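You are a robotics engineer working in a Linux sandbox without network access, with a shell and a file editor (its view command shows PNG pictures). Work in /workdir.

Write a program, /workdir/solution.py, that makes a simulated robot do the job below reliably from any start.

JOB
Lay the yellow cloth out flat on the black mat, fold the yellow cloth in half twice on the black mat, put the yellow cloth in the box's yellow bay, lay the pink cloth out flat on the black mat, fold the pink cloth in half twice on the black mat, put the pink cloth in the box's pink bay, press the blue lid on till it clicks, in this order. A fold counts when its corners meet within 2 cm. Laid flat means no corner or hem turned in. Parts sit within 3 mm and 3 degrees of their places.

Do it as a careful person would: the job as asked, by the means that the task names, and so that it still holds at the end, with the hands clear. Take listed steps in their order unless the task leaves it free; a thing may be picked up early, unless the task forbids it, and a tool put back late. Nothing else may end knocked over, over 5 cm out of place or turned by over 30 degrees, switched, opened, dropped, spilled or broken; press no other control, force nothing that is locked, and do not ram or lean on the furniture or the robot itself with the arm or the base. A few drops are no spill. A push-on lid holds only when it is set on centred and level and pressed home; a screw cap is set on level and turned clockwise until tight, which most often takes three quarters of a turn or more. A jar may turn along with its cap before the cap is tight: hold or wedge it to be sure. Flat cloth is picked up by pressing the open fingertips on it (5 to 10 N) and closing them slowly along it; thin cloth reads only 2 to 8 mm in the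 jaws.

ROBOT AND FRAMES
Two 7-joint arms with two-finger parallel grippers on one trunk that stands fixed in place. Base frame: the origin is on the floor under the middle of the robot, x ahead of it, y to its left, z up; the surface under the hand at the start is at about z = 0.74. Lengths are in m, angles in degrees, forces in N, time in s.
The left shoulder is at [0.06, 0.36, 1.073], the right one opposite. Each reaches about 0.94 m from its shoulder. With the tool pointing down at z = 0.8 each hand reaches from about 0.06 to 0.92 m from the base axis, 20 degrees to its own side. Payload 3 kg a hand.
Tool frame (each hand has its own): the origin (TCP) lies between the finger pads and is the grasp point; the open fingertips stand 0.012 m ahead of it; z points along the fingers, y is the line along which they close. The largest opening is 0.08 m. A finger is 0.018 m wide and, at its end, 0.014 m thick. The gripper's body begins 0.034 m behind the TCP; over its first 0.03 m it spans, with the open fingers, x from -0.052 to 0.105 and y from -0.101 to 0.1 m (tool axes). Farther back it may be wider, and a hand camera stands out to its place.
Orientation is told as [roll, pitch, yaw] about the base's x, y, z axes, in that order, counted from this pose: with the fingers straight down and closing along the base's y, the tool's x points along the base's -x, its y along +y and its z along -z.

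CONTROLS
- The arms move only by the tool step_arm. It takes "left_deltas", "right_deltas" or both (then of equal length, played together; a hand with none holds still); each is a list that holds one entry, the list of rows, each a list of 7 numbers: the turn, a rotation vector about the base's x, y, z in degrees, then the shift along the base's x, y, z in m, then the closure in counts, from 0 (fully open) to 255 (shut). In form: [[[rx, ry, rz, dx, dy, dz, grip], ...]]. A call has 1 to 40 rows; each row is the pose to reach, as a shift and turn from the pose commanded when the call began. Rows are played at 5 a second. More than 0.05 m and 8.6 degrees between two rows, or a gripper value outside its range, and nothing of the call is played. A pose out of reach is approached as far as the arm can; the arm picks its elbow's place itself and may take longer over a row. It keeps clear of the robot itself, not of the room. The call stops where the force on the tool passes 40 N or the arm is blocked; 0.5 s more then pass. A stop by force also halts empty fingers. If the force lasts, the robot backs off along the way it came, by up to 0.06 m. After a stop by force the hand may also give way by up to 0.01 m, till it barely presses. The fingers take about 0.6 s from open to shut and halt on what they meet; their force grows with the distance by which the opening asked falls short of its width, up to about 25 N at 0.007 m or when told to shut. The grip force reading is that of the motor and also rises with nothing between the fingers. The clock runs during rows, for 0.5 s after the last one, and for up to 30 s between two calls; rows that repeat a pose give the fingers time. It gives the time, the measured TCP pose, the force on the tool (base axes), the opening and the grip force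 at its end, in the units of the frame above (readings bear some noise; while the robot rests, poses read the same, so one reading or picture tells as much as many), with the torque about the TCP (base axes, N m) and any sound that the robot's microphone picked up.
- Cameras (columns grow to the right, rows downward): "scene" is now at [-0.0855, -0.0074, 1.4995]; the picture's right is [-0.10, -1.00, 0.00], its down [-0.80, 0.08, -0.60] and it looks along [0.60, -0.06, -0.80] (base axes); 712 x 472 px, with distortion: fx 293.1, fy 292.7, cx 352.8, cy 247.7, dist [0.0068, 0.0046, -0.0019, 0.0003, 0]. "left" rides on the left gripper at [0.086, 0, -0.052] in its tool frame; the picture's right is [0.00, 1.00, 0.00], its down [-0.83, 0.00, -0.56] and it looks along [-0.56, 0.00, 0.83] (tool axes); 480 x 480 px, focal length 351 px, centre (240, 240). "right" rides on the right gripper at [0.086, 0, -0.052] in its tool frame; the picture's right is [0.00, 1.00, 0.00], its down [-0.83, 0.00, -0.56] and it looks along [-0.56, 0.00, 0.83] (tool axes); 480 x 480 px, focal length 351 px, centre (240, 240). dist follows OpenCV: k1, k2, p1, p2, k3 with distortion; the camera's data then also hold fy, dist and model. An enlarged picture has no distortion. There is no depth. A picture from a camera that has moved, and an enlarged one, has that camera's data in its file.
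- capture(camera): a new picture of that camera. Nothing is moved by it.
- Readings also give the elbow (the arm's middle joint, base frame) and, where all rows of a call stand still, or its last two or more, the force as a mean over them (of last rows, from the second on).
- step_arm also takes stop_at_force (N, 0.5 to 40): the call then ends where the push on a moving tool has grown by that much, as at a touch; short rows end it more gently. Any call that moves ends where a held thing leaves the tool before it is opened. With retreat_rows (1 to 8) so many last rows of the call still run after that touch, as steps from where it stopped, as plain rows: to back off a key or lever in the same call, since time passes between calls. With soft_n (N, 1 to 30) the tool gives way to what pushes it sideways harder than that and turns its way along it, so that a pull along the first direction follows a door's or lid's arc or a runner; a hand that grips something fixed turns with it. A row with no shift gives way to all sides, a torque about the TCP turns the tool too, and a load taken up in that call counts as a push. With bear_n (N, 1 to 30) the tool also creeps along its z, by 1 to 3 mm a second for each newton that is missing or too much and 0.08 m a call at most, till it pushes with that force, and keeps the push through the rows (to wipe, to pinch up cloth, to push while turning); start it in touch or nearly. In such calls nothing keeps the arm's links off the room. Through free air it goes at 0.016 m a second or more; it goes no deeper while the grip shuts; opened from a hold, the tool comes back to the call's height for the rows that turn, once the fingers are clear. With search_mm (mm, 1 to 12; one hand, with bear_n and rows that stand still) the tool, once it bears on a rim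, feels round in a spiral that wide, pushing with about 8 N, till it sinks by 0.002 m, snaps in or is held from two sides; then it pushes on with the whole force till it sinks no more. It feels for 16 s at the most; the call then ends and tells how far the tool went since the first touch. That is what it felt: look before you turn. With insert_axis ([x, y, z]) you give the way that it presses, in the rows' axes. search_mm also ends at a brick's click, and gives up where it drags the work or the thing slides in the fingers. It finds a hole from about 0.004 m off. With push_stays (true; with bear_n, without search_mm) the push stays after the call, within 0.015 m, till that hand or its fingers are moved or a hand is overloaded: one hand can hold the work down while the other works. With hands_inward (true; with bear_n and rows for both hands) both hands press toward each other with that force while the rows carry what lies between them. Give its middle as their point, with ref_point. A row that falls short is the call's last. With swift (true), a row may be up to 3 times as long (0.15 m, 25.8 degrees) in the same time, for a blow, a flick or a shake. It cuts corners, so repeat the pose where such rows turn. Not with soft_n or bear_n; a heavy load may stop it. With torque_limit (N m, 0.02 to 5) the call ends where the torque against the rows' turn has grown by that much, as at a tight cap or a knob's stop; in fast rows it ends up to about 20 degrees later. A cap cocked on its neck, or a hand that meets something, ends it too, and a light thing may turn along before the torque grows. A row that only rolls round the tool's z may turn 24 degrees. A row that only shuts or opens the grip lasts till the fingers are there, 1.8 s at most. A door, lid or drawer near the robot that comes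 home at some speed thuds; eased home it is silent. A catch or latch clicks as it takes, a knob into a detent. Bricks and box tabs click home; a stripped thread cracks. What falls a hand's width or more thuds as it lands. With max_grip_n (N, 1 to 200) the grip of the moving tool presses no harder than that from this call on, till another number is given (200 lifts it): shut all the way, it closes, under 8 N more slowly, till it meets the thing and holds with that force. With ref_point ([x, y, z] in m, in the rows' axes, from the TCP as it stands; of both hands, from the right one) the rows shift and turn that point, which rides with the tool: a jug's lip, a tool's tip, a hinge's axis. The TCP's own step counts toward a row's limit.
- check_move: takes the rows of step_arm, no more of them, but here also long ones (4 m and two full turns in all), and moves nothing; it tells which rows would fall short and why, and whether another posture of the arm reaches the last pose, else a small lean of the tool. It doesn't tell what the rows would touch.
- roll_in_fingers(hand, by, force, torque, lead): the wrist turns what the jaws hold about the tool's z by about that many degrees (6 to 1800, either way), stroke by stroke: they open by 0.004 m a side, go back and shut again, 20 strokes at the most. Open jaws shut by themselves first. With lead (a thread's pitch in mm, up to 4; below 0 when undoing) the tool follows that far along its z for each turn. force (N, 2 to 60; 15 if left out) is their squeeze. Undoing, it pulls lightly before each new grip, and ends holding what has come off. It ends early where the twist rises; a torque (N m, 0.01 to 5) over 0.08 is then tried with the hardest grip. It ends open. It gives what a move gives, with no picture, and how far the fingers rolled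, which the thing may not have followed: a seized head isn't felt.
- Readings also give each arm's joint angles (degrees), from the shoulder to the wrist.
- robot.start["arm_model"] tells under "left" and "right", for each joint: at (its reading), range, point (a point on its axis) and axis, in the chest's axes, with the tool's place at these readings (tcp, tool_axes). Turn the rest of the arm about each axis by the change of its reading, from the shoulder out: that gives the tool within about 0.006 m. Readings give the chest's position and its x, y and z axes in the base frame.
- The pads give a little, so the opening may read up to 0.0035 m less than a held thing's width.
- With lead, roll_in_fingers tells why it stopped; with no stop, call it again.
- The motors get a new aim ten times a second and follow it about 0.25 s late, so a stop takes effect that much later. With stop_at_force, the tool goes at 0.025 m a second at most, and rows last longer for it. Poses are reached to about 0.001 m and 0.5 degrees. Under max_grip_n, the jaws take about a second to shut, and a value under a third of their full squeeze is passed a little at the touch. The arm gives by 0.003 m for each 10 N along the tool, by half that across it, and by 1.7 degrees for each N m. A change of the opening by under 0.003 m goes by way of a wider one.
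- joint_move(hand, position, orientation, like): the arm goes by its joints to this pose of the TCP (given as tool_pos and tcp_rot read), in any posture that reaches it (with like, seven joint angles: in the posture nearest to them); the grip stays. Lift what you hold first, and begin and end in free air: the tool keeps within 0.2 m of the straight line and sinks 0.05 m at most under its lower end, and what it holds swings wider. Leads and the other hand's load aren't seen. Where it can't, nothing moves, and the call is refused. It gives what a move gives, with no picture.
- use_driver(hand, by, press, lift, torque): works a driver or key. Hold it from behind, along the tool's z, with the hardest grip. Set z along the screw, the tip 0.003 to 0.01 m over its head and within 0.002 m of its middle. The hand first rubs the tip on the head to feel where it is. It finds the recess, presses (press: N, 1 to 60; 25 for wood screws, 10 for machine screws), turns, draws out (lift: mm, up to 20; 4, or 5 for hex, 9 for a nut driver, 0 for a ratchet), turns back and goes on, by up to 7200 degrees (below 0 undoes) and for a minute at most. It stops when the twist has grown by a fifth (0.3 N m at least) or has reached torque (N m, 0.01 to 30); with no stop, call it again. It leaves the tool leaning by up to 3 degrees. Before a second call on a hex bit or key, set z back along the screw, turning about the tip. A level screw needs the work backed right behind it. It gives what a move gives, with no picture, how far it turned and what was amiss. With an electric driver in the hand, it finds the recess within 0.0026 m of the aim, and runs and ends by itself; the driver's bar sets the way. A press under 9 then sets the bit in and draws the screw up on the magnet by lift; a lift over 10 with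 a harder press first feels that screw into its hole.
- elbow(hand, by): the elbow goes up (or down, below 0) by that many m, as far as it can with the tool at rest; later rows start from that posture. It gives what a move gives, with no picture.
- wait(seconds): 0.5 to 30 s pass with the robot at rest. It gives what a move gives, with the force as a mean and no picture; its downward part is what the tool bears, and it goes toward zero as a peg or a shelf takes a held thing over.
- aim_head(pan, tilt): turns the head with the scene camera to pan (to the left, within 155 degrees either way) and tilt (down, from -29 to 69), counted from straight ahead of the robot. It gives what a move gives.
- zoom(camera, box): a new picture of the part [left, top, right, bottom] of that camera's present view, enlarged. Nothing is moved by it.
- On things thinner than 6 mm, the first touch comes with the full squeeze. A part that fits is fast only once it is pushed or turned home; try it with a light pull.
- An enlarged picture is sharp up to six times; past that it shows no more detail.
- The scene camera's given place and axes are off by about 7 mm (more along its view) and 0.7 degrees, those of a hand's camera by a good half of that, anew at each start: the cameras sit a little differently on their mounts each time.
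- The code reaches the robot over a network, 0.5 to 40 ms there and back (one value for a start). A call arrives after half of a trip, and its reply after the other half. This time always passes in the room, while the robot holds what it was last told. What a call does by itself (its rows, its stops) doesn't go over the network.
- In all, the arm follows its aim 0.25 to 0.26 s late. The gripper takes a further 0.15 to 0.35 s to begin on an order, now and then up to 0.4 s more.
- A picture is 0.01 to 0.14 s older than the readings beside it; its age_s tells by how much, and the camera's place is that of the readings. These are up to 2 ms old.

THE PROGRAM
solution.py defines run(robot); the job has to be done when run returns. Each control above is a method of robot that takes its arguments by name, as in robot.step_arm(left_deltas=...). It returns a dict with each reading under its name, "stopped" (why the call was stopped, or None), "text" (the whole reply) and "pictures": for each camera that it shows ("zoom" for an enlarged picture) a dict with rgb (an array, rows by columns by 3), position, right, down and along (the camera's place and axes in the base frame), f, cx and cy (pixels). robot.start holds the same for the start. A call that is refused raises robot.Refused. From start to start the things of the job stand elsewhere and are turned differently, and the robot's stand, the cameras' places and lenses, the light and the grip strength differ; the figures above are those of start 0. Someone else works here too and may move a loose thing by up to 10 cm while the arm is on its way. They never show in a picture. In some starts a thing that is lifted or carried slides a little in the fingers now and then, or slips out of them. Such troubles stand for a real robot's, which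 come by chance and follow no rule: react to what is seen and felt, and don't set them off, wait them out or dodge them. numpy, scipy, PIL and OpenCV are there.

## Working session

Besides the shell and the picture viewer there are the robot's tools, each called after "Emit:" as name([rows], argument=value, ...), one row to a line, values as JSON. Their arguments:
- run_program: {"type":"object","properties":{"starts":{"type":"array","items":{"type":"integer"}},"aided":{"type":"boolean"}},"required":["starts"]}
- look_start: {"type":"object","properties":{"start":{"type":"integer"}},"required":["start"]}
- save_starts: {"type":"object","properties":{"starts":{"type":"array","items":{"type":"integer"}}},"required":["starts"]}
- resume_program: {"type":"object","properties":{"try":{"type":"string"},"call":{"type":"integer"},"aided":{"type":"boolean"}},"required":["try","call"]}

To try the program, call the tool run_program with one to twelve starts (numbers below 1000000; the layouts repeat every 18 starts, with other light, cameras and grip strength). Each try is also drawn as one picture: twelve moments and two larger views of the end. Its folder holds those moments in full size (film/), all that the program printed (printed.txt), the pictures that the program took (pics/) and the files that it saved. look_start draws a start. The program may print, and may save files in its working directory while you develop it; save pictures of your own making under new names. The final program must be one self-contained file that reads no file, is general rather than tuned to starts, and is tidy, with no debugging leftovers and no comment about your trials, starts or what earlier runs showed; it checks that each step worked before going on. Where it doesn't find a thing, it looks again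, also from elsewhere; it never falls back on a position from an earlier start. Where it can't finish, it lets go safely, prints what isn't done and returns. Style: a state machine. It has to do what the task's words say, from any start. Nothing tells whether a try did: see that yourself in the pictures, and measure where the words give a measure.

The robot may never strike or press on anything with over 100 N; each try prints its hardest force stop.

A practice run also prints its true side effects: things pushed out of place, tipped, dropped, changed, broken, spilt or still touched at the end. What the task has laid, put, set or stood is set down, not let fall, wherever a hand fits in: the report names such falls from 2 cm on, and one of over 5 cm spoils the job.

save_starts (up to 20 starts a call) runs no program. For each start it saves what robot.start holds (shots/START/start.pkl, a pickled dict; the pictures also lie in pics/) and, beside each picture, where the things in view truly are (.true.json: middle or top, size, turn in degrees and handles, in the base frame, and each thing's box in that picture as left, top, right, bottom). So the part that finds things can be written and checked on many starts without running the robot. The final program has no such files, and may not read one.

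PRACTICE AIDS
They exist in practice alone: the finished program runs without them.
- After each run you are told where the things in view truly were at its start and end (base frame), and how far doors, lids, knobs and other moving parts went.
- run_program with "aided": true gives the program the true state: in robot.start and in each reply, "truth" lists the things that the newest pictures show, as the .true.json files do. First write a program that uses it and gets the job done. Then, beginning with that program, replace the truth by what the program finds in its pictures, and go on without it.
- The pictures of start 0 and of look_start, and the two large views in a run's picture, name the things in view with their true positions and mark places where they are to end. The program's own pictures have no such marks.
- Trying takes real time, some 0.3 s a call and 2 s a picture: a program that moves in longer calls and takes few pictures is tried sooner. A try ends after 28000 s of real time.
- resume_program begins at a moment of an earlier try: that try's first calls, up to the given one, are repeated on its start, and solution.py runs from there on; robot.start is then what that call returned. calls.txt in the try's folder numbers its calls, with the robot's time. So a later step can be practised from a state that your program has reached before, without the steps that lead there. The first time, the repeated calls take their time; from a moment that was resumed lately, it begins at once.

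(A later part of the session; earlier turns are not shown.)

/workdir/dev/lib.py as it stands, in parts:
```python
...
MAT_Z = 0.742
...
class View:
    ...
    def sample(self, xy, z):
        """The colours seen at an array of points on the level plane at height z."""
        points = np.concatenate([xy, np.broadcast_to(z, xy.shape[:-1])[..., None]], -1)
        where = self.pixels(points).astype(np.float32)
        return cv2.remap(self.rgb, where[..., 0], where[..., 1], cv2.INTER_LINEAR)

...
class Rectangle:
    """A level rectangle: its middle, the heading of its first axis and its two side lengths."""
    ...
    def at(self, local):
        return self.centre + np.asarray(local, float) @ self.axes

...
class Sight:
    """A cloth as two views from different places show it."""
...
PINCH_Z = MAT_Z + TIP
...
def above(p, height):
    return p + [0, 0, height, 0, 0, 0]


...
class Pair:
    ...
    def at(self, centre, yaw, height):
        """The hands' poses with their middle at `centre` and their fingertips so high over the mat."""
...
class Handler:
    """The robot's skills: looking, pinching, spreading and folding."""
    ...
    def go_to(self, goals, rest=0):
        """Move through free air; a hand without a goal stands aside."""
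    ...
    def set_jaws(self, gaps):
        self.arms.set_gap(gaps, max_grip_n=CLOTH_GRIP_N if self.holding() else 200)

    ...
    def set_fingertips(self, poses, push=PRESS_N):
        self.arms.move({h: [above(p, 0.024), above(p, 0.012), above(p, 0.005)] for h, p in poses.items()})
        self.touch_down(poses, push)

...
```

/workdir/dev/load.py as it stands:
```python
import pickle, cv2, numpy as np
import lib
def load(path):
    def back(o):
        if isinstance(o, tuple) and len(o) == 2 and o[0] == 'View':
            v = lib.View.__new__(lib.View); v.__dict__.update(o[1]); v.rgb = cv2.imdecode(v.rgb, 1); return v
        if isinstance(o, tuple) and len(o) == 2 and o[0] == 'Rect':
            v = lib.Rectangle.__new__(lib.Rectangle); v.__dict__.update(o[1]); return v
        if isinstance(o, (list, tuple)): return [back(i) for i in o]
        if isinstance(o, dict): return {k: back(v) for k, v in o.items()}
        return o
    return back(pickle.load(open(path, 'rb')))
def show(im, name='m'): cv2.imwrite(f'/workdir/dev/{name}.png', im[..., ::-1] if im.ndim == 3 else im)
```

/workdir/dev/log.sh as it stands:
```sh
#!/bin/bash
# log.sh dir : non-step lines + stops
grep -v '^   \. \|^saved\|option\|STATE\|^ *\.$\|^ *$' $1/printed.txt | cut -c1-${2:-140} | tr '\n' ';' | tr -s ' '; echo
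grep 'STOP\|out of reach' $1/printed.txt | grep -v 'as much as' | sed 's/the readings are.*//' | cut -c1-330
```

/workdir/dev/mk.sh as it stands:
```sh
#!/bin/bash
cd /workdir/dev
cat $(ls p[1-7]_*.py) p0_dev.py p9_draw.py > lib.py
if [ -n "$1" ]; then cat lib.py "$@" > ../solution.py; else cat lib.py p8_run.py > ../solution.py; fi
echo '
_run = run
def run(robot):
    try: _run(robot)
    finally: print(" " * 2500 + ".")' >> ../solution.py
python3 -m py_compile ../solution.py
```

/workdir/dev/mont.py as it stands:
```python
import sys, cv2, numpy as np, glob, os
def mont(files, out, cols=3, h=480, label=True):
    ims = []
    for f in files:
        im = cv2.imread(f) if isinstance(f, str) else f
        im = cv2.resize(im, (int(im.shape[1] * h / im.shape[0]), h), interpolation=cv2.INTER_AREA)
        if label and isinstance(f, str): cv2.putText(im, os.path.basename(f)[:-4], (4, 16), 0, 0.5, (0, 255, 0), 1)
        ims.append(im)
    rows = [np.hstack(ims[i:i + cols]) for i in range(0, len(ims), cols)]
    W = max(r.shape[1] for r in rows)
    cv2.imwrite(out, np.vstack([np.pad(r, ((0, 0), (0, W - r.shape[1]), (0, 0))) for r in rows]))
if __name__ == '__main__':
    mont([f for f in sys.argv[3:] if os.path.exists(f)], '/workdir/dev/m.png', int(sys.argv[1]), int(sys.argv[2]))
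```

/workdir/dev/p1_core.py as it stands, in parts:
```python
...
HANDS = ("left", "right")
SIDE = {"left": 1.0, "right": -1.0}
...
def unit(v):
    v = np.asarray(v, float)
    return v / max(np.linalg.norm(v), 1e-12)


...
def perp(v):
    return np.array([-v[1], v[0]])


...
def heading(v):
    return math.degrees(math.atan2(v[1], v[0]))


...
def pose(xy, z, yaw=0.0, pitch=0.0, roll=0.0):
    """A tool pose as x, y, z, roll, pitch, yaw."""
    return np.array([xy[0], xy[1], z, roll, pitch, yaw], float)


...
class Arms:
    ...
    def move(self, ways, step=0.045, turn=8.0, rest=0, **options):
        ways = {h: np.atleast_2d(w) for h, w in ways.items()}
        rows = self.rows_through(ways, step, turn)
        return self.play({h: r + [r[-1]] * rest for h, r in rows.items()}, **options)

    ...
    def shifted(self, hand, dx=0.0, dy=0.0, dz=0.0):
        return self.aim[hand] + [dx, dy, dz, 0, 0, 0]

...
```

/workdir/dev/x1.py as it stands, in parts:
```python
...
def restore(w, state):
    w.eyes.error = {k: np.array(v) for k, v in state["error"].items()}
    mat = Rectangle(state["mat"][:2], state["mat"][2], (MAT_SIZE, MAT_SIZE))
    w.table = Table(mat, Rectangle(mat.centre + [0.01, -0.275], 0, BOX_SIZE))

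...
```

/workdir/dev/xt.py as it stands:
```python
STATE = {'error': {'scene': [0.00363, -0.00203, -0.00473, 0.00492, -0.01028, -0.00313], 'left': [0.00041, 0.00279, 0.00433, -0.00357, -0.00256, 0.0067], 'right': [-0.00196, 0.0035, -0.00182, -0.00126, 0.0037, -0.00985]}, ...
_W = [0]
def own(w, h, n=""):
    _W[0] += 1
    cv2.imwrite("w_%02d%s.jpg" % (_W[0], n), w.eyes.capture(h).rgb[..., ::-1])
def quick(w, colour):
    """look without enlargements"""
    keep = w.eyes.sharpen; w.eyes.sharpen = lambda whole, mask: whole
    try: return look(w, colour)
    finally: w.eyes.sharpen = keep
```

```bash
cd /workdir/dev; for k in 0 1 2 3; do ./log.sh ../runs/027_start$k 100; done; python3 mont.py 6 330 ../runs/027_start[01]/*_sight.jpg
```

```text
calib mat [ 0.4452 0.0197 -0.0076 0.3104] rms 0.22 [100, 100, 98, 100, 100] [-6.4, -6.1, -3.8, 18.; area 0.0152 [0.123 0.224] 0 fill 0.551 [38, 16, 23, 72] [0.0, 0.02, 0.0, 0.01] t 11;CYCLE 0 drag;widths [0.0117];widths+ [0.0046];lifted [0.0043]; area 0.0145 [0.096 0.222] -12 fill 0.682 [54, 9, 5, 12] [0.01, 0.0, 0.83, 0.11] t 41;CYCLE 1 spread;widths [0.0019, 0.0096];widths+ [0.0019, 0.0037];lifted [0.0019, 0.004];span 0.2121; area 0.0241 [0.168 0.242] 4 fill 0.592 [73, 5, 20, 95] [0.01, 0.77, 0.51, 0.9] t 74;CYCLE 2 spread;widths [0.0423, 0.0109];widths+ [0.0163, 0.0093];lifted [0.0028, 0.0026];span 0.1945; area 0.0473 [0.235 0.24 ] 0 fill 0.84 [14, 14, 22, 8] [0.03, 0.75, 0.96, 0.02] t 114;CYCLE 3 spread;widths [0.0103, 0.0026];widths+ [0.0029, 0.0026];lifted [0.0029, 0.0026];span 0.2105; area 0.0498 [0.227 0.235] 1 fill 0.933 [11, 13, 12, 2] [0.17, 0.0, 0.8, 0.9] t 147;CYCLE 4 slide; area 0.0525 [0.24 0.239] 2 fill 0.913 [9, 17, 14, 1] [0.8, 0.01, 0.0, 0.94] t 165; flaw stray 14.3 uneven 24.5 least 213.9 skew 6.0 off -18.8;CYCLE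 5 slide; area 0.0553 [0.257 0.242] 3 fill 0.891 [10, 32, 14, 1] [0.48, 0.02, 0.96, 0.94] t 182; flaw stray 14.3 uneven 39.6 least 214.7 skew 5.4 off -22.7;CYCLE 6 slide; area 0.0592 [0.257 0.251] 3 fill 0.918 [10, 28, 7, 2] [0.4, 0.09, 0.97, 0.93] t 204; flaw stray 14.7 uneven 33.7 least 219.8 skew 4.4 off -21.0;CYCLE 7 spread;widths [0.0026, 0.0029];lifted [0.0026, 0.0029];span 0.2441; area 0.0562 [0.232 0.26 ] -1 fill 0.933 [8, 14, 11, 16] [0.3, 0.54, 0.62, 0.01] t 237; flaw stray 9.9 uneven 28.9 least 212.2 skew 12.2 off -14.2;CYCLE 8 slide; area 0.0632 [0.257 0.259] 1 fill 0.95 [3, 9, 2, 6] [0.95, 0.75, 0.95, 0.92] t 257; flaw stray 13.1 uneven 3.3 least 249.5 skew 8.2 off -20.8;CYCLE 9 slide; area 0.0654 [0.259 0.258] 2 fill 0.976 [4, 5, 3, 2] [0.96, 0.91, 0.86, 0.96] t 272;
   . t=51.5 r87 L [0.516, 0.166, 0.754] [0, 0, -84] F[-1, 0, -1] w0.0521 g0 R [0.489, -0.023, 0.758] [0, 0, 76] F[-3, 0, 3] w0.0357 g1 {'bear_n': 5, 'max_grip_n': 9} STOP:stopped in row 1 (left hand): the force on the tool passed its limit at 40 N (
   . t=56.1 r95 L [0.515, 0.165, 0.754] [0, 0, -84] F[0, 0, 1] w0.0019 g13 R [0.49, -0.024, 0.758] [0, 0, 76] F[-1, 0, 2] w0.0096 g9 {'bear_n': 5, 'max_grip_n': 9} STOP:stopped in row 1 (left hand): the force on the tool passed its limit at 40 N (
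   . t=141.9 r232 L [0.324, 0.121, 0.765] [-15, 0, -91] F[0, 0, 0] w0.0265 g0 R [0.321, -0.083, 0.764] [16, 0, 89] F[-3, 0, 9] w0.0347 g0  STOP:stopped in row 1 (left hand): the force on the tool passed its limit at 40 N (
   . t=159.7 r254 L [0.561, 0.127, 0.754] [0, 0, -89] F[0, 1, -1] w0.0000 g19 R [0.563, -0.086, 0.755] [0, 0, 91] F[1, 1, 0] w0.0000 g20 {'bear_n': 3} STOP:stopped in row 10 (left hand): the force on the tool passed its limit at 40 N (
   . t=160.7 r254 L [0.565, 0.127, 0.754] [0, 0, -90] F[0, 0, -1] w0.0000 g19 R [0.564, -0.086, 0.755] [0, 0, 91] F[0, 0, 0] w0.0000 g20 {'bear_n': 3} STOP:stopped in row 3 (right hand): the force on the tool passed its limit at 40 N (
   . t=161.6 r255 L [0.568, 0.127, 0.755] [0, 0, -90] F[1, 0, 0] w0.0000 g20 R [0.566, -0.086, 0.754] [0, 0, 91] F[-1, 0, 0] w0.0000 g19 {'bear_n': 3} STOP:stopped in row 2 (left hand): the force on the tool passed its limit at 40 N (
calib mat [0.544 0.0706 0.0033 0.3077] rms 0.22 [100, 100, 100, 100, 100] [2.3, -2.1, -2.9, 4.8, -9; area 0.0175 [0.239 0.117] 14 fill 0.627 [15, 46, 57, 94] [0.95, 0.01, 0.66, 0.03] t 11;CYCLE 0 drag;widths [0.0028];lifted [0.0027]; area 0.0287 [0.34 0.145] 36 fill 0.58 [15, 7, 97, 123] [0.01, 0.95, 0.01, 0.88] t 39;CYCLE 1 spread;widths [0.0098, 0.0048];widths+ [0.0089, 0.0048];lifted [0.0089, 0.0024];span 0.2287; area 0.0453 [0.246 0.246] 15 fill 0.75 [4, 5, 18, 114] [0.04, 0.96, 0.96, 0.14] t 72;CYCLE 2 spread;widths [0.0027, 0.0045];lifted [0.0027, 0.0028];span 0.2323; area 0.0531 [0.215 0.258] 2 fill 0.957 [6, 8, 7, 13] [0.42, 0.58, 0.0, 0.17] t 102; flaw stray 9.9 uneven 59.7 least 195.7 skew 10.9 off -20.2;CYCLE 3 slide; area 0.0645 [0.257 0.256] 8 fill 0.979 [5, 10, 3, 5] [0.63, 0.96, 0.96, 0.95] t 119; flaw stray 5.0 uneven 14.1 least 242.9 skew 3.2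 off -7.8;CYCLE 4 slide; area 0.0653 [0.257 0.258] 1 fill 0.987 [1, 4, 1, 5] [0.88, 0.95, 0.97, 0.95] t 134; flaw stray 3.8 uneven 5.4 least 251.5 skew 5.7 off -1.0;CYCLE 5 slide; area 0.0654 [0.257 0.257] 1 fill 0.987 [1, 4, 2, 5] [0.92, 0.97, 0.97, 0.96] t 149; flaw stray 4.2 uneven 6.6 least 250.4 skew 5.4 off -7.2;FLAT 6;widths [0.0026, 0.0026];lifted [0.0026, 0.0026]; area 0.0327 [0.26 0.129] -40 fill 0.978 [2, 3, 5, 3] [0.92, 0.91, 0.82, 0.94] t 178;
   . t=112.5 r165 L [0.611, 0.194, 0.756] [0, 0, -89] F[0, 0, 1] w0.0000 g29 R [0.615, -0.038, 0.756] [0, 0, 91] F[-2, 1, 2] w0.0001 g24 {'bear_n': 3} STOP:stopped in row 4 (left hand): the force on the tool passed its limit at 40 N (
   . t=114.7 r168 L [0.659, 0.19, 0.755] [-1, 0, -90] F[0, 0, 0] w0.0000 g30 R [0.662, -0.045, 0.756] [0, 0, 90] F[0, -1, 2] w0.0001 g24 {'bear_n': 3} STOP:stopped in row 9 (left hand): the force on the tool passed its limit at 40 N (
calib mat [0.495 0.0192 0.0049 0.3073] rms 0.20 [100, 100, 100, 100, 100] [-0.9, -4.4, -5.3, -4.1, ; area 0.0136 [0.224 0.09 ] 31 fill 0.674 [15, 29, 12, 36] [0.94, 0.03, 0.33, 0.25] t 12;CYCLE 0 drag;widths [0.0044];lifted [0.0021]; area 0.0255 [0.141 0.277] -33 fill 0.654 [28, 89, 53, 33] [0.0, 0.32, 0.23, 0.62] t 41;CYCLE 1 spread;widths [0.0023, 0.0025];lifted [0.0023, 0.0025];span 0.2173; area 0.056 [0.229 0.254] -2 fill 0.961 [1, 20, 8, 10] [0.96, 0.1, 0.62, 0.95] t 73; flaw stray 17.9 uneven 44.3 least 210.0 skew 18.7 off -15.2;CYCLE 2 slide; area 0.0586 [0.236 0.255] -2 fill 0.971 [2, 21, 6, 2] [0.97, 0.06, 0.64, 0.97] t 90; flaw stray 17.6 uneven 35.6 least 217.0 skew 14.2 off -16.6;CYCLE 3 slide; area 0.0626 [0.252 0.257] -2 fill 0.967 [1, 19, 5, 5] [0.96, 0.21, 0.94, 0.94] t 105; flaw stray 13.7 uneven 15.0 least 237.7 skew 15.2 off -18.1;CYCLE 4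 slide; area 0.0646 [0.257 0.257] -1 fill 0.978 [0, 10, 3, 3] [0.96, 0.89, 0.97, 0.96] t 120; flaw stray 4.9 uneven 5.9 least 248.3 skew 9.4 off -29.2;FLAT 5;widths [0.0029, 0.0024];lifted [0.0029, 0.0026]; area 0.0322 [0.259 0.128] -40 fill 0.974 [3, 2, 3, 4] [0.94, 0.9, 0.79, 0.86] t 148;
   . t=85.3 r126 L [0.622, 0.136, 0.755] [0, 0, -90] F[0, 0, 0] w0.0002 g24 R [0.622, -0.098, 0.754] [0, 0, 90] F[1, 0, 1] w0.0000 g21 {'bear_n': 3} STOP:stopped in row 10 (right hand): the force on the tool passed its limit at 40 N (
calib mat [ 0.5943 -0.0299 0.0016 0.3097] rms 0.17 [100, 100, 100, 100, 100] [6.5, 9.8, 1.3, 0.7, ; area 0.0115 [0.233 0.081] 30 fill 0.61 [24, 31, 8, 25] [0.94, 0.09, 0.49, 0.07] t 12;CYCLE 0 drag;widths [0.0059];lifted [0.004]; area 0.0195 [0.239 0.129] 44 fill 0.629 [51, 54, 32, 15] [0.05, 0.2, 0.23, 0.02] t 41;CYCLE 1 drag;widths [0.0084];widths+ [0.0018];lifted [0.0018]; area 0.0325 [0.239 0.19 ] 22 fill 0.714 [11, 104, 9, 9] [0.95, 0.2, 0.08, 0.32] t 71;CYCLE 2 spread;widths [0.002, 0.0057];lifted [0.0025, 0.0033];span 0.1779; area 0.0464 [0.23 0.222] 2 fill 0.909 [19, 13, 1, 26] [0.28, 0.69, 0.71, 0.03] t 103;CYCLE 3 spread;widths [0.0064, 0.0082];widths+ [0.0035, 0.0023];lifted [0.0029, 0.0023];span 0.1982; area 0.052 [0.223 0.251] 3 fill 0.928 [9, 19, 12, 4] [0.94, 0.17, 0.21, 0.94] t 135; flaw stray 27.6 uneven 50.2 least 199.4 skew 2.4 off -17.2;CYCLE 4 slide; area 0.0549 [0.238 0.251] 2 fill 0.92 [7, 9, 17, 3] [0.96, 0.34, 0.27, 0.93] t 152; flaw stray 24.5 uneven 24.5 least 220.7 skew 5.4 off -17.3;CYCLE 5 slide; area 0.0609 [0.261 0.252] 2 fill 0.925 [10, 7, 10, 3] [0.95, 0.96, 0.54, 0.94] t 167; flaw stray 25.0 uneven 10.3 least 241.0 skew 9.8 off -28.2;CYCLE 6 slide; area 0.065 [0.26 0.256] 0 fill 0.974 [5, 2, 3, 3] [0.95, 0.97, 0.88, 0.94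] t 182; flaw stray 5.0 uneven 3.5 least 252.0 skew 3.5 off -6.1;FLAT 7;widths [0.0028, 0.0026];lifted [0.0028, 0.0026]; area 0.0328 [0.259 0.13 ] -40 fill 0.973 [3, 2, 4, 4] [0.92, 0.92, 0.92, 0.85] t 209;
```

View /workdir/dev/m.png

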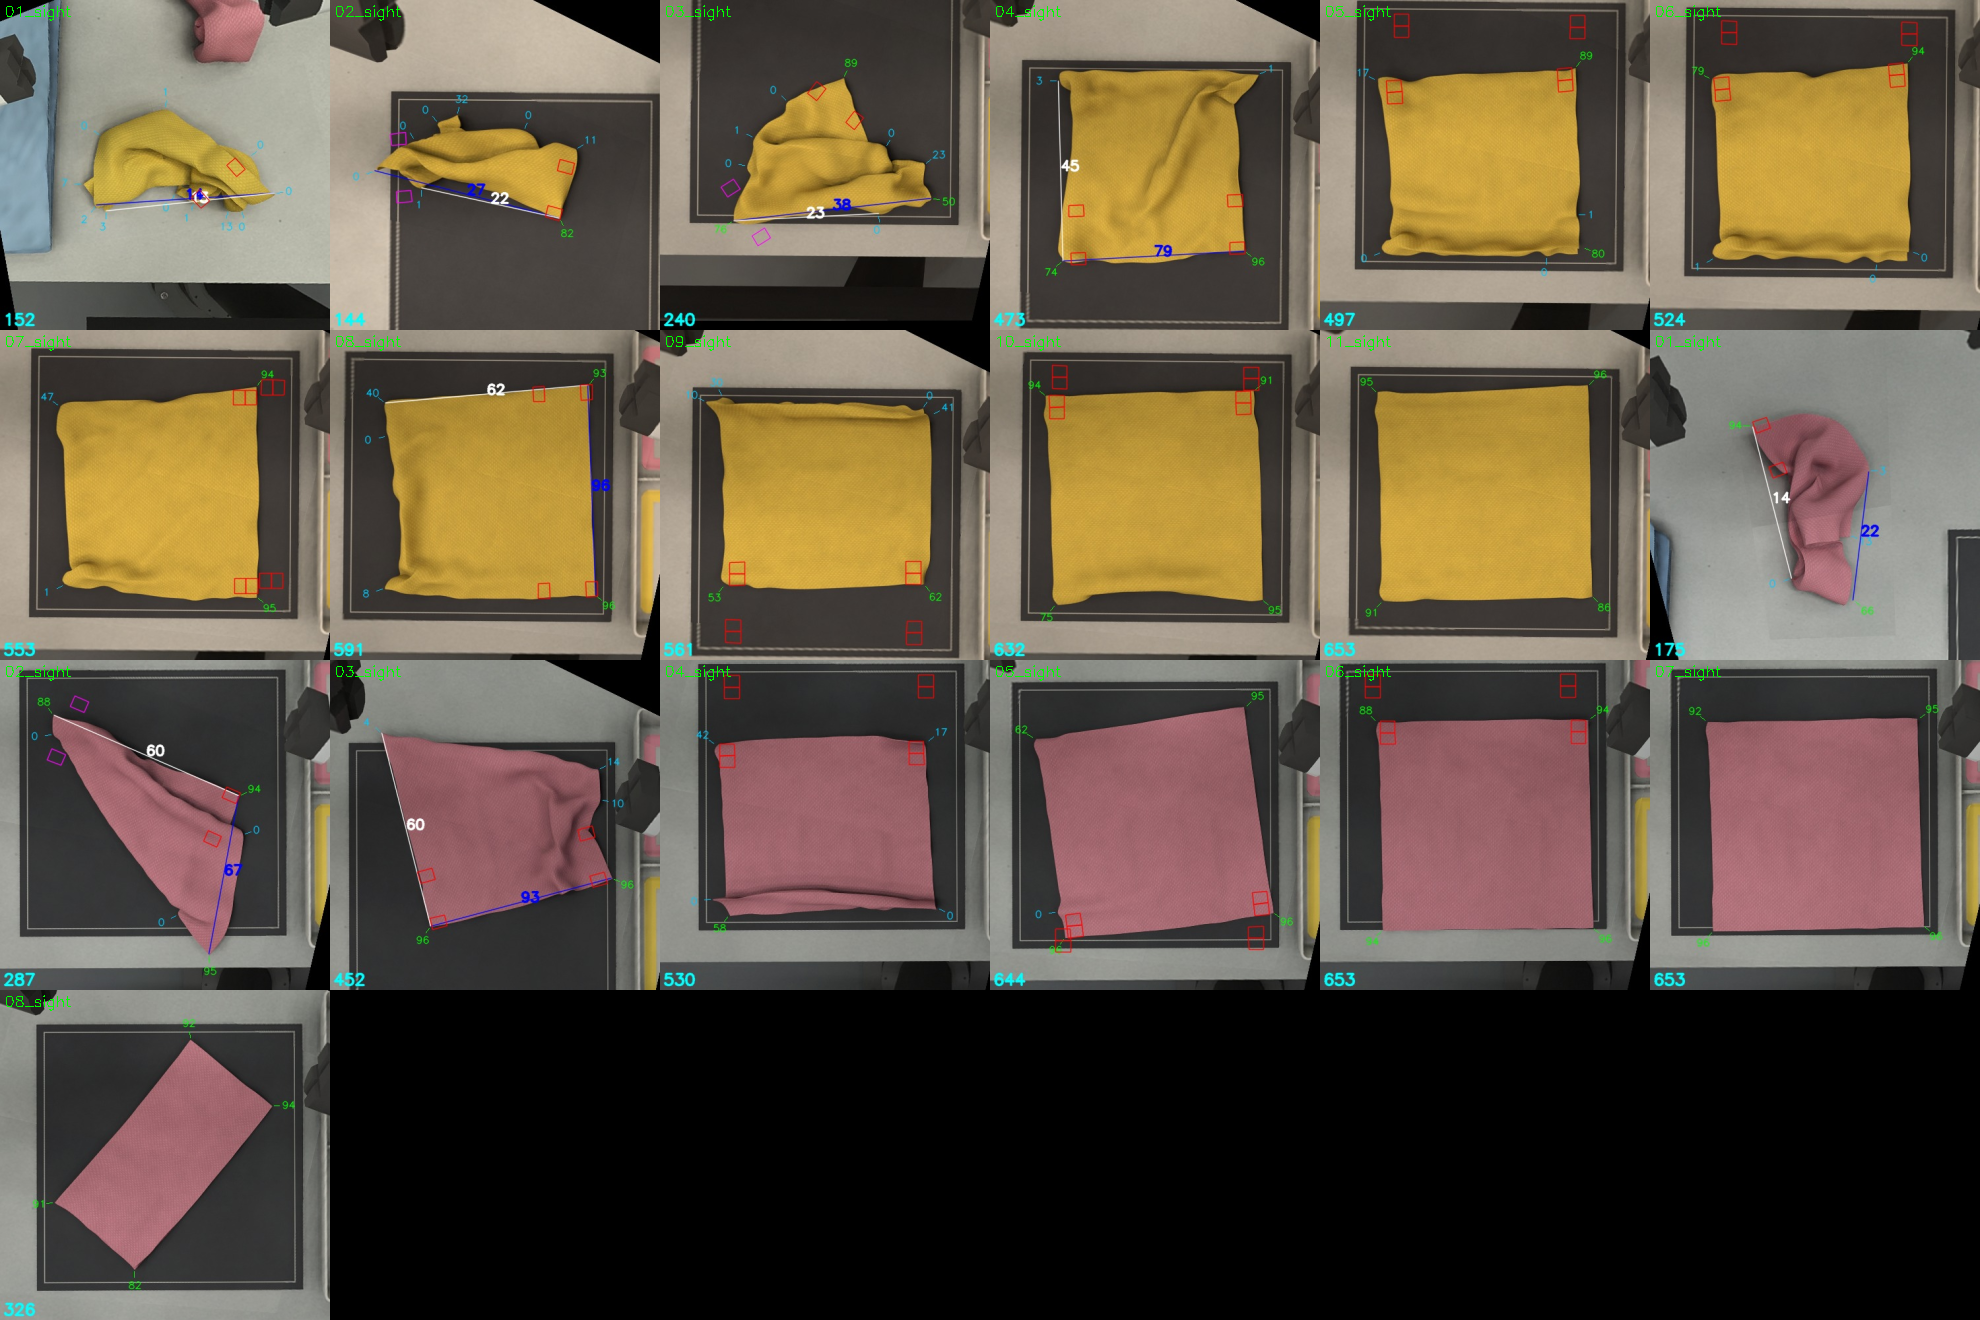

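```bash
cd /workdir/dev; python3 - <<'E'
from load import *
from lib import *
from mont import mont
import glob
ims=[]
for k in (1,2,3):
    f=sorted(glob.glob('../runs/027_start%d/*sight.pkl'%k))[-1]
    d=load(f); s=Sight(d['views'],d['colour']); r=s.rectangle
    print(r.yaw,r.size)
    R=Rectangle(r.centre,r.yaw,r.size)
    u,v=np.meshgrid(np.arange(-0.14,0.14,0.0003),np.arange(-0.075,0.075,0.0003))
    for view in d['views']:
        ims.append(view.sample(R.at(np.stack([u,v],-1)),MAT_Z+0.003)[...,::-1].copy())
mont(ims,'m.png',2,500)
E
```

```text
-39.590003967285156 [0.25996397 0.12852683]
-40.18147277832031 [0.25888888 0.12770597]
-39.8973503112793 [0.25948739 0.1296659 ]
```

View /workdir/dev/m.png

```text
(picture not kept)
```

```bash
cd /workdir/runs; paste <(head -60 024_start1/calls.txt) <(head -60 025_start1/calls.txt) | awk 'NR%4==0'; tail -16 027_start2/calls.txt; grep STATE 027_start2/printed.txt; cat ../dev/old/e14.py; sed -n '/CYCLE 4/,/CYCLE 6/p' 027_start0/printed.txt | grep '^   \. ' | cut -c1-170
```

```text
4 5.2 s step_arm	4 5.2 s step_arm
8 7.5 s capture	8 7.5 s capture
12 10.2 s zoom	12 10.2 s zoom
16 11.9 s zoom	16 11.9 s zoom
20 20.2 s step_arm	20 20.2 s step_arm
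24 31.9 s step_arm	24 31.9 s step_arm
28 36.9 s capture	28 36.9 s capture
32 37.1 s zoom	32 37.1 s zoom
36 37.3 s zoom	36 37.3 s zoom
40 46.9 s step_arm	40 46.9 s step_arm
44 54.5 s step_arm	44 54.5 s step_arm
48 59.5 s zoom	48 59.5 s zoom
52 59.7 s capture	52 59.7 s capture
56 59.9 s zoom	56 59.9 s zoom
60 71.7 s step_arm	60 71.7 s step_arm
126 136.9 s step_arm
127 139.9 s step_arm
128 142.4 s step_arm
129 143.5 s step_arm
130 144.6 s step_arm
131 148.1 s step_arm
132 148.1 s capture
133 148.2 s zoom
134 148.3 s zoom
135 148.3 s zoom
136 148.4 s zoom
137 148.4 s capture
138 148.5 s zoom
139 148.6 s zoom
140 148.6 s zoom
141 148.7 s zoom
STATE {'error': {'scene': [-0.00092, -0.0044, -0.00528, -0.0041, -0.01106, -0.01372], 'left': [0.00091, -0.00138, 0.00459, -0.00454, 0.00336, -0.00554], 'right': [0.00475, -0.00339, -0.00841, -0.00429, 0.00502, -0.0114]}, 'mat': [0.495, 0.0192, 0.28]}
def pinch2(w, poses, gap=0.036, push=6, step=0.006):
    arms = w.arms
    for h in poses: arms.gap[h] = gap
    ways = {h: [p + [0, 0, 0.075, 0, 0, 0]] for h, p in poses.items()}
    for h in HANDS:
        if h not in poses: ways[h] = [w.parked(h)]
    arms.travel(ways, rest=0)
    arms.play({h: [p + [0, 0, dz, 0, 0, 0] for dz in (0.045, 0.024, 0.012, 0.005)] for h, p in poses.items()})
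    w.touch_down(poses, push)
    print("  moment", [mom(w, h, tool_axes(p)[:2, 1]) for h, p in poses.items()])
    for _ in range(4):
        now = max(arms.width(h) for h in poses)
        gaps = list(np.linspace(now, 0, max(2, round(now / step) + 1))[1:])
        if arms.play({h: [arms.aim[h]] * len(gaps) for h in poses}, {h: gaps for h in poses}, bear_n=push): break
    print("   widths", [arms.width(h) for h in poses])

def hang_fold2(w, ends, insets, half, phi1, way, gap=0.036, low=0.008):
    arms = w.arms
    (a, ia), (b, ib) = sorted(zip(ends, insets), key=lambda p: -p[0][1])
    u = unit(a - b); a = a - u * ia; b = b + u * ib
    phi, span, centre = wrap(heading(a - b) - 90), dist(a, b), (a + b) / 2
    lean = 15 if span < 0.15 else 0
    print("FOLD phi", round(phi), "span", round(span, 3))
    pinch2(w, facing(centre, phi, span, PINCH_Z + 0.009 * math.sin(math.radians(lean)), lean), gap)
    go = way * direction(phi1); c = w.table.mat.centre
    top = PINCH_Z + half + 0.02
    arms.move({h: facing(centre, phi, span, top, lean)[h] for h in HANDS}, step=0.03)
    w.snap()
    start = c - go * (half / 2 + 0.05)
    seq = [facing(centre + (start - centre) * k / 6, phi + (phi1 - phi) * k / 6, span, top, lean) for k in range(1, 7)]
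    arms.move({h: [s[h] for s in seq] for h in HANDS}, rest=3)
    w.snap()
    seq = [facing(c + go * (half / 2 - 0.018), phi1, span, PINCH_Z + 0.012 + low, lean), facing(c + go * (half / 2 - 0.006), phi1, span, PINCH_Z + low, lean)]
    arms.move({h: [s[h] for s in seq] for h in HANDS}, step=0.025)
    w.snap()
    w.release(HANDS, gap=0.03)

def run(robot):
    w = Work(robot); w.restore(STATE); w.wholes = {}; arms = w.arms
    s = w.look("yellow"); r = report(s)
    ends = sorted(midline(s, r, int(np.argmin(r.size))), key=lambda p: -p[1])
    hang_fold2(w, ends, (0.012, 0.008), 0.12, 0, -1)
    s = w.look("yellow"); r = report(s)
    arms.travel({"left": w.parked("left"), "right": aimed([*(r.centre + direction(-45) * 0.22), MAT_Z + 0.13], [*r.centre, MAT_Z], 135)})
    watch(w, "right", [*r.centre, MAT_Z], half=0.06, top=0.02)
   . t=152.7 r246 L [0.486, 0.135, 1.033] [-25, 36, 0] F[0, 0, 0] w0.0000 g20 R [0.488, -0.099, 1.03] [25, 37, 0] F[0, 0, 0] w0.0000 g20 {'max_grip_n': 200} 
   . t=155.1 r247 L [0.502, 0.136, 0.807] [0, 0, -86] F[0, 1, 0] w0.0000 g20 R [0.512, -0.074, 0.809] [1, 0, 94] F[0, 0, -1] w0.0000 g20 {'swift': True} 
   . t=156.3 r249 L [0.501, 0.134, 0.757] [0, 0, -86] F[0, 0, 2] w0.0000 g20 R [0.512, -0.075, 0.756] [1, 0, 94] F[-2, 0, 3] w0.0000 g19  
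   . t=157.4 r250 L [0.501, 0.134, 0.757] [0, 0, -86] F[-1, 0, 3] w0.0000 g19 R [0.512, -0.075, 0.756] [1, 0, 94] F[-2, 0, 3] w0.0000 g20 {'bear_n': 3} 
   . t=159.7 r254 L [0.561, 0.127, 0.754] [0, 0, -89] F[0, 1, -1] w0.0000 g19 R [0.563, -0.086, 0.755] [0, 0, 91] F[1, 1, 0] w0.0000 g20 {'bear_n': 3} STOP:stopped in row
   . t=160.7 r254 L [0.565, 0.127, 0.754] [0, 0, -90] F[0, 0, -1] w0.0000 g19 R [0.564, -0.086, 0.755] [0, 0, 91] F[0, 0, 0] w0.0000 g20 {'bear_n': 3} STOP:stopped in row
   . t=161.6 r255 L [0.568, 0.127, 0.755] [0, 0, -90] F[1, 0, 0] w0.0000 g20 R [0.566, -0.086, 0.754] [0, 0, 91] F[-1, 0, 0] w0.0000 g19 {'bear_n': 3} STOP:stopped in row
   . t=162.7 r255 L [0.567, 0.126, 0.824] [0, 0, -90] F[0, 0, 0] w0.0000 g19 R [0.568, -0.086, 0.824] [0, 0, 91] F[0, 0, 0] w0.0000 g19  
   . t=165.4 r256 L [0.487, 0.138, 1.032] [-24, 37, 0] F[0, 0, 0] w0.0797 g0 R [0.486, -0.099, 1.035] [25, 36, 0] F[0, 0, 0] w0.0803 g0 {'swift': True} 
   . t=169.9 r267 L [0.486, 0.137, 1.032] [-24, 37, 0] F[0, 0, 1] w0.0001 g20 R [0.486, -0.099, 1.035] [25, 36, 0] F[0, 0, 0] w0.0003 g19 {'max_grip_n': 200} 
   . t=172.2 r268 L [0.51, 0.135, 0.814] [0, 0, -85] F[-1, 0, 1] w0.0001 g20 R [0.527, -0.077, 0.814] [0, 0, 95] F[0, 0, 1] w0.0003 g19 {'swift': True} 
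   . t=173.4 r269 L [0.511, 0.135, 0.759] [0, 0, -85] F[0, 0, 0] w0.0001 g20 R [0.527, -0.077, 0.76] [0, 0, 95] F[-1, 0, 0] w0.0003 g20  
   . t=174.5 r270 L [0.511, 0.135, 0.757] [0, 0, -85] F[0, 0, 3] w0.0001 g20 R [0.527, -0.076, 0.757] [0, 0, 95] F[1, 0, 0] w0.0003 g19 {'bear_n': 3} 
   . t=175.6 r272 L [0.511, 0.135, 0.757] [0, 0, -85] F[-1, 0, 4] w0.0001 g20 R [0.527, -0.076, 0.756] [0, 0, 95] F[-1, -1, 3] w0.0003 g20 {'bear_n': 3} 
   . t=177.9 r275 L [0.578, 0.128, 0.754] [0, 0, -90] F[0, 1, 0] w0.0001 g20 R [0.577, -0.092, 0.756] [0, 0, 90] F[-1, 0, 0] w0.0003 g20 {'bear_n': 3} 
   . t=179.2 r277 L [0.578, 0.129, 0.823] [0, 0, -90] F[0, 0, 0] w0.0001 g20 R [0.578, -0.092, 0.826] [0, 0, 90] F[-1, 0, 0] w0.0003 g19  
   . t=182.0 r278 L [0.488, 0.138, 1.034] [-24, 36, 0] F[0, 0, 0] w0.0795 g0 R [0.486, -0.1, 1.031] [24, 37, 0] F[-1, 0, 1] w0.0800 g0 {'swift': True} 
```

```bash
cd /workdir/dev; cat > e23.py <<'E'
def run(robot):
    w = Handler(robot); restore(w, STATE); arms = w.arms
    s = quick(w, "pink"); way = 1
    for push, inset, step, bear in ((6, 0.02, 0.008, 1), (6, 0.02, 0.008, 1), (6, 0.02, 0.008, 1), (3, 0.02, 0.008, 1), (3, 0.02, 0.008, 1), (6, 0.02, 0.004, 1), (6, 0.02, 0.004, 1), (6, 0.02, 0.008, 0), (6, 0.02, 0.008, 0), (9, 0.02, 0.008, 1), (9, 0.02, 0.008, 1)):
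        cs = [t.xy for t in s.corners]
        a, b = (cs[0], cs[3]) if way > 0 else (cs[1], cs[2])
        line = unit(a - b); f = -way * perp(line); d = 0.06
        spots = {"left": a - line * 0.016 - f * inset, "right": b + line * 0.016 - f * inset}
        poses = {h: pose(spots[h], PINCH_Z, heading(line) - 90 - SIDE[h] * 90) for h in HANDS}
        w.set_jaws({h: 0.0 for h in HANDS}); w.go_to({h: above(p, 0.06) for h, p in poses.items()})
        w.set_fingertips(poses, push)
        ok = arms.move({h: arms.shifted(h, *(f * d + SIDE[h] * line * 0.002)) for h in HANDS}, step=step, **(dict(bear_n=push) if bear else {}))
        went = [round(float((arms.aim[h][:2] - spots[h]) @ f) * 1000) for h in HANDS]
        arms.move({h: [arms.shifted(h, dz=0.015), arms.shifted(h, dz=0.06)] for h in HANDS})
        s = quick(w, "pink"); cs = [t.xy for t in s.corners]
        a2, b2 = (cs[0], cs[3]) if way > 0 else (cs[1], cs[2])
        print("SLIDE", way, push, inset, step, bear, ok, "hands", went, "cloth", round((a2 - a) @ f * 1000), round((b2 - b) @ f * 1000))
        way = -way
E
./mk.sh x1.py xt.py e23.py
```

```text
(no output)
```

Emit:
resume_program(try="024_start1", call=121)

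```text
start 1: the program ran to its end; ended at 334 s after 110 calls; force stops 14, the hardest at 40 N; side effects: none; picture: runs/028_start1/film.png
truly, at the start (base frame, m): yellow cloth middle [0.449, 0.402, 0.761]; black mat top [0.545, 0.07, 0.742], turned -90.0 degrees; box's yellow bay top [0.467, -0.205, 0.744], turned -90.0 degrees; pink cloth middle [0.72, 0.404, 0.755]; box's pink bay top [0.642, -0.205, 0.744], turned -90.0 degrees; blue lid middle [0.555, -0.412, 0.757], turned -93.0 degrees; grey wipe box middle [0.555, -0.205, 0.76], turned -90.0 degrees; folded work t-shirt middle [0.575, 0.728, 0.769], turned -89.0 degrees; folded work t-shirt middle [0.571, 0.718, 0.749], turned -91.0 degrees
truly, at the end (base frame, m): yellow cloth middle [0.449, 0.402, 0.761]; black mat top [0.545, 0.07, 0.742], turned -90.0 degrees; box's yellow bay top [0.467, -0.205, 0.744], turned -90.0 degrees; pink cloth middle [0.392, 0.098, 0.744]; box's pink bay top [0.642, -0.205, 0.744], turned -90.0 degrees; blue lid middle [0.555, -0.412, 0.757], turned -93.0 degrees; grey wipe box middle [0.555, -0.205, 0.76], turned -90.0 degrees
                                                                                                                                                                                                                                                                                                                                                                                                                                                                                                                                                                                                                                                                                                                                                                                                                                                                                                                                                                                                                                                                                                                                                                                                                                                               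                                                                                                                                                                                                                                                                                                                                                                                                                                                                                                                                                                                                                                                                                                                                                                                                                                                                                                                                                                                                                                                                                                                                                                                                                                                                                                                                   .
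```

```bash
cd /workdir/dev; grep 'SLIDE\|area\|STOP' ../runs/028_start1/printed.txt | cut -c1-200
```

```text
   area 0.049 [0.227 0.255] 12 fill 0.843 [5, 41, 12, 4] [0.33, 0.01, 0.09, 0.8] t 162
   . t=171.5 r11 L [0.625, 0.206, 0.757] [0, 0, -77] F[0, 0, -1] w0.0003 g32 R [0.678, -0.007, 0.756] [0, 0, 103] F[0, 0, 1] w0.0000 g31 {'bear_n': 6} STOP:stopped in row 6 (left hand): the force on t
   area 0.0545 [0.253 0.257] 15 fill 0.838 [6, 64, 22, 4] [0.33, 0.01, 0.21, 0.75] t 177
SLIDE 1 6 0.02 0.008 1 False hands [29, 32] cloth 21 34
   area 0.0538 [0.257 0.257] 15 fill 0.814 [5, 80, 14, 3] [0.67, 0.09, 0.52, 0.55] t 192
SLIDE -1 6 0.02 0.008 1 True hands [57, 57] cloth 37 50
   . t=201.3 r41 L [0.587, 0.216, 0.756] [-1, 0, -75] F[0, 1, 0] w0.0000 g32 R [0.647, 0.002, 0.757] [0, 0, 106] F[0, 0, 1] w0.0000 g32 {'bear_n': 6} STOP:stopped in row 5 (left hand): the force on th
   area 0.056 [0.258 0.256] 18 fill 0.848 [7, 75, 9, 3] [0.66, 0.05, 0.36, 0.63] t 206
SLIDE 1 6 0.02 0.008 1 False hands [18, 19] cloth 11 26
   area 0.0527 [0.255 0.256] 17 fill 0.807 [3, 100, 9, 3] [0.65, 0.08, 0.67, 0.65] t 222
SLIDE -1 3 0.02 0.008 1 True hands [59, 59] cloth 30 58
   area 0.0537 [0.258 0.257] 16 fill 0.81 [3, 93, 4, 5] [0.8, 0.06, 0.64, 0.67] t 236
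SLIDE 1 3 0.02 0.008 1 True hands [60, 58] cloth 19 11
   area 0.0493 [0.255 0.256] 17 fill 0.754 [5, 120, 9, 2] [0.82, 0.07, 0.28, 0.58] t 252
SLIDE -1 6 0.02 0.004 1 True hands [59, 57] cloth 27 53
   . t=261.1 r101 L [0.491, 0.219, 0.756] [0, 0, -72] F[0, 0, 0] w0.0000 g32 R [0.558, 0.006, 0.757] [0, 0, 108] F[0, -1, 0] w0.0001 g32 {'bear_n': 6} STOP:stopped in row 3 (left hand): the force on t
   area 0.0495 [0.256 0.256] 17 fill 0.756 [4, 121, 9, 3] [0.77, 0.02, 0.77, 0.44] t 266
SLIDE 1 6 0.02 0.004 1 False hands [1, 0] cloth 2 2
   area 0.0449 [0.229 0.257] 20 fill 0.766 [4, 115, 4, 3] [0.96, 0.16, 0.44, 0.68] t 280
SLIDE -1 6 0.02 0.008 0 True hands [60, 59] cloth 27 5
   . t=289.7 r129 L [0.448, 0.229, 0.757] [0, 0, -70] F[1, 0, 2] w0.0000 g32 R [0.524, 0.021, 0.756] [0, 0, 110] F[-1, 0, 2] w0.0000 g31 {'bear_n': 6} STOP:stopped in row 3 (left hand): the force on t
   . t=291.9 r133 L [0.459, 0.233, 0.756] [0, 0, -70] F[0, -1, 2] w0.0000 g32 R [0.539, 0.026, 0.756] [0, 0, 110] F[2, 0, 3] w0.0000 g30  STOP:stopped in row 3 (left hand): the force on the tool passe
   area 0.0457 [0.234 0.256] 21 fill 0.763 [4, 119, 3, 3] [0.89, 0.07, 0.36, 0.72] t 298
SLIDE 1 6 0.02 0.008 0 False hands [12, 16] cloth 5 9
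   . t=305.7 r145 L [0.381, 0.191, 0.756] [0, 0, -96] F[0, 0, 11] w0.0000 g32 R [0.354, -0.052, 0.754] [0, 0, 85] F[0, 0, 2] w0.0000 g32 {'bear_n': 9} STOP:stopped in row 3 (right hand): the force on 
   . t=306.2 r146 L [0.381, 0.191, 0.757] [0, 0, -95] F[1, -1, 2] w0.0000 g32 R [0.354, -0.053, 0.754] [0, 0, 85] F[1, 0, 2] w0.0000 g32 {'bear_n': 9} STOP:stopped in row 1 (right hand): the force on 
   . t=307.8 r149 L [0.381, 0.191, 0.757] [0, 0, -96] F[1, 0, 0] w0.0000 g32 R [0.354, -0.053, 0.754] [0, 0, 85] F[-3, -5, 30] w0.0000 g32 {'bear_n': 9} STOP:stopped in row 3 (right hand): the force o
   . t=309.4 r152 L [0.381, 0.191, 0.757] [0, 0, -96] F[1, 0, 1] w0.0000 g31 R [0.354, -0.053, 0.754] [0, 0, 85] F[0, -2, 4] w0.0000 g31 {'bear_n': 9} STOP:stopped in row 3 (right hand): the force on 
   area 0.0403 [0.211 0.256] 27 fill 0.746 [3, 125, 6, 2] [0.91, 0.04, 0.07, 0.79] t 315
SLIDE -1 9 0.02 0.008 1 True hands [60, 64] cloth 28 5
   . t=323.9 r167 L [0.398, 0.242, 0.757] [0, 0, -63] F[-1, 0, 1] w0.0000 g32 R [0.499, 0.045, 0.756] [0, 0, 117] F[-2, -1, 3] w0.0001 g32 {'bear_n': 9} STOP:stopped in row 3 (left hand): the force on
   . t=325.1 r169 L [0.398, 0.241, 0.756] [0, 0, -63] F[-2, 2, 11] w0.0000 g32 R [0.498, 0.046, 0.756] [0, 0, 117] F[0, 0, 0] w0.0001 g32 {'bear_n': 9} STOP:stopped in row 3 (left hand): the force on 
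   . t=326.4 r171 L [0.399, 0.242, 0.756] [0, 0, -63] F[-4, 3, 13] w0.0000 g32 R [0.498, 0.046, 0.756] [0, 0, 117] F[0, -1, 2] w0.0001 g32 {'bear_n': 9} STOP:stopped in row 3 (left hand): the force on
   . t=327.8 r173 L [0.399, 0.242, 0.756] [0, 0, -63] F[-2, 2, 10] w0.0000 g32 R [0.498, 0.046, 0.756] [0, 0, 117] F[-2, -1, 3] w0.0001 g32 {'bear_n': 9} STOP:stopped in row 3 (left hand): the force o
   . t=328.9 r175 L [0.41, 0.248, 0.754] [0, 0, -63] F[0, 0, 3] w0.0000 g31 R [0.51, 0.051, 0.756] [0, 0, 117] F[0, -1, 2] w0.0001 g32 {'bear_n': 9} STOP:stopped in row 4 (right hand): the force on th
   area 0.041 [0.218 0.254] 26 fill 0.74 [4, 134, 8, 2] [0.92, 0.04, 0.01, 0.91] t 334
SLIDE 1 9 0.02 0.008 1 False hands [14, 14] cloth 6 5
```

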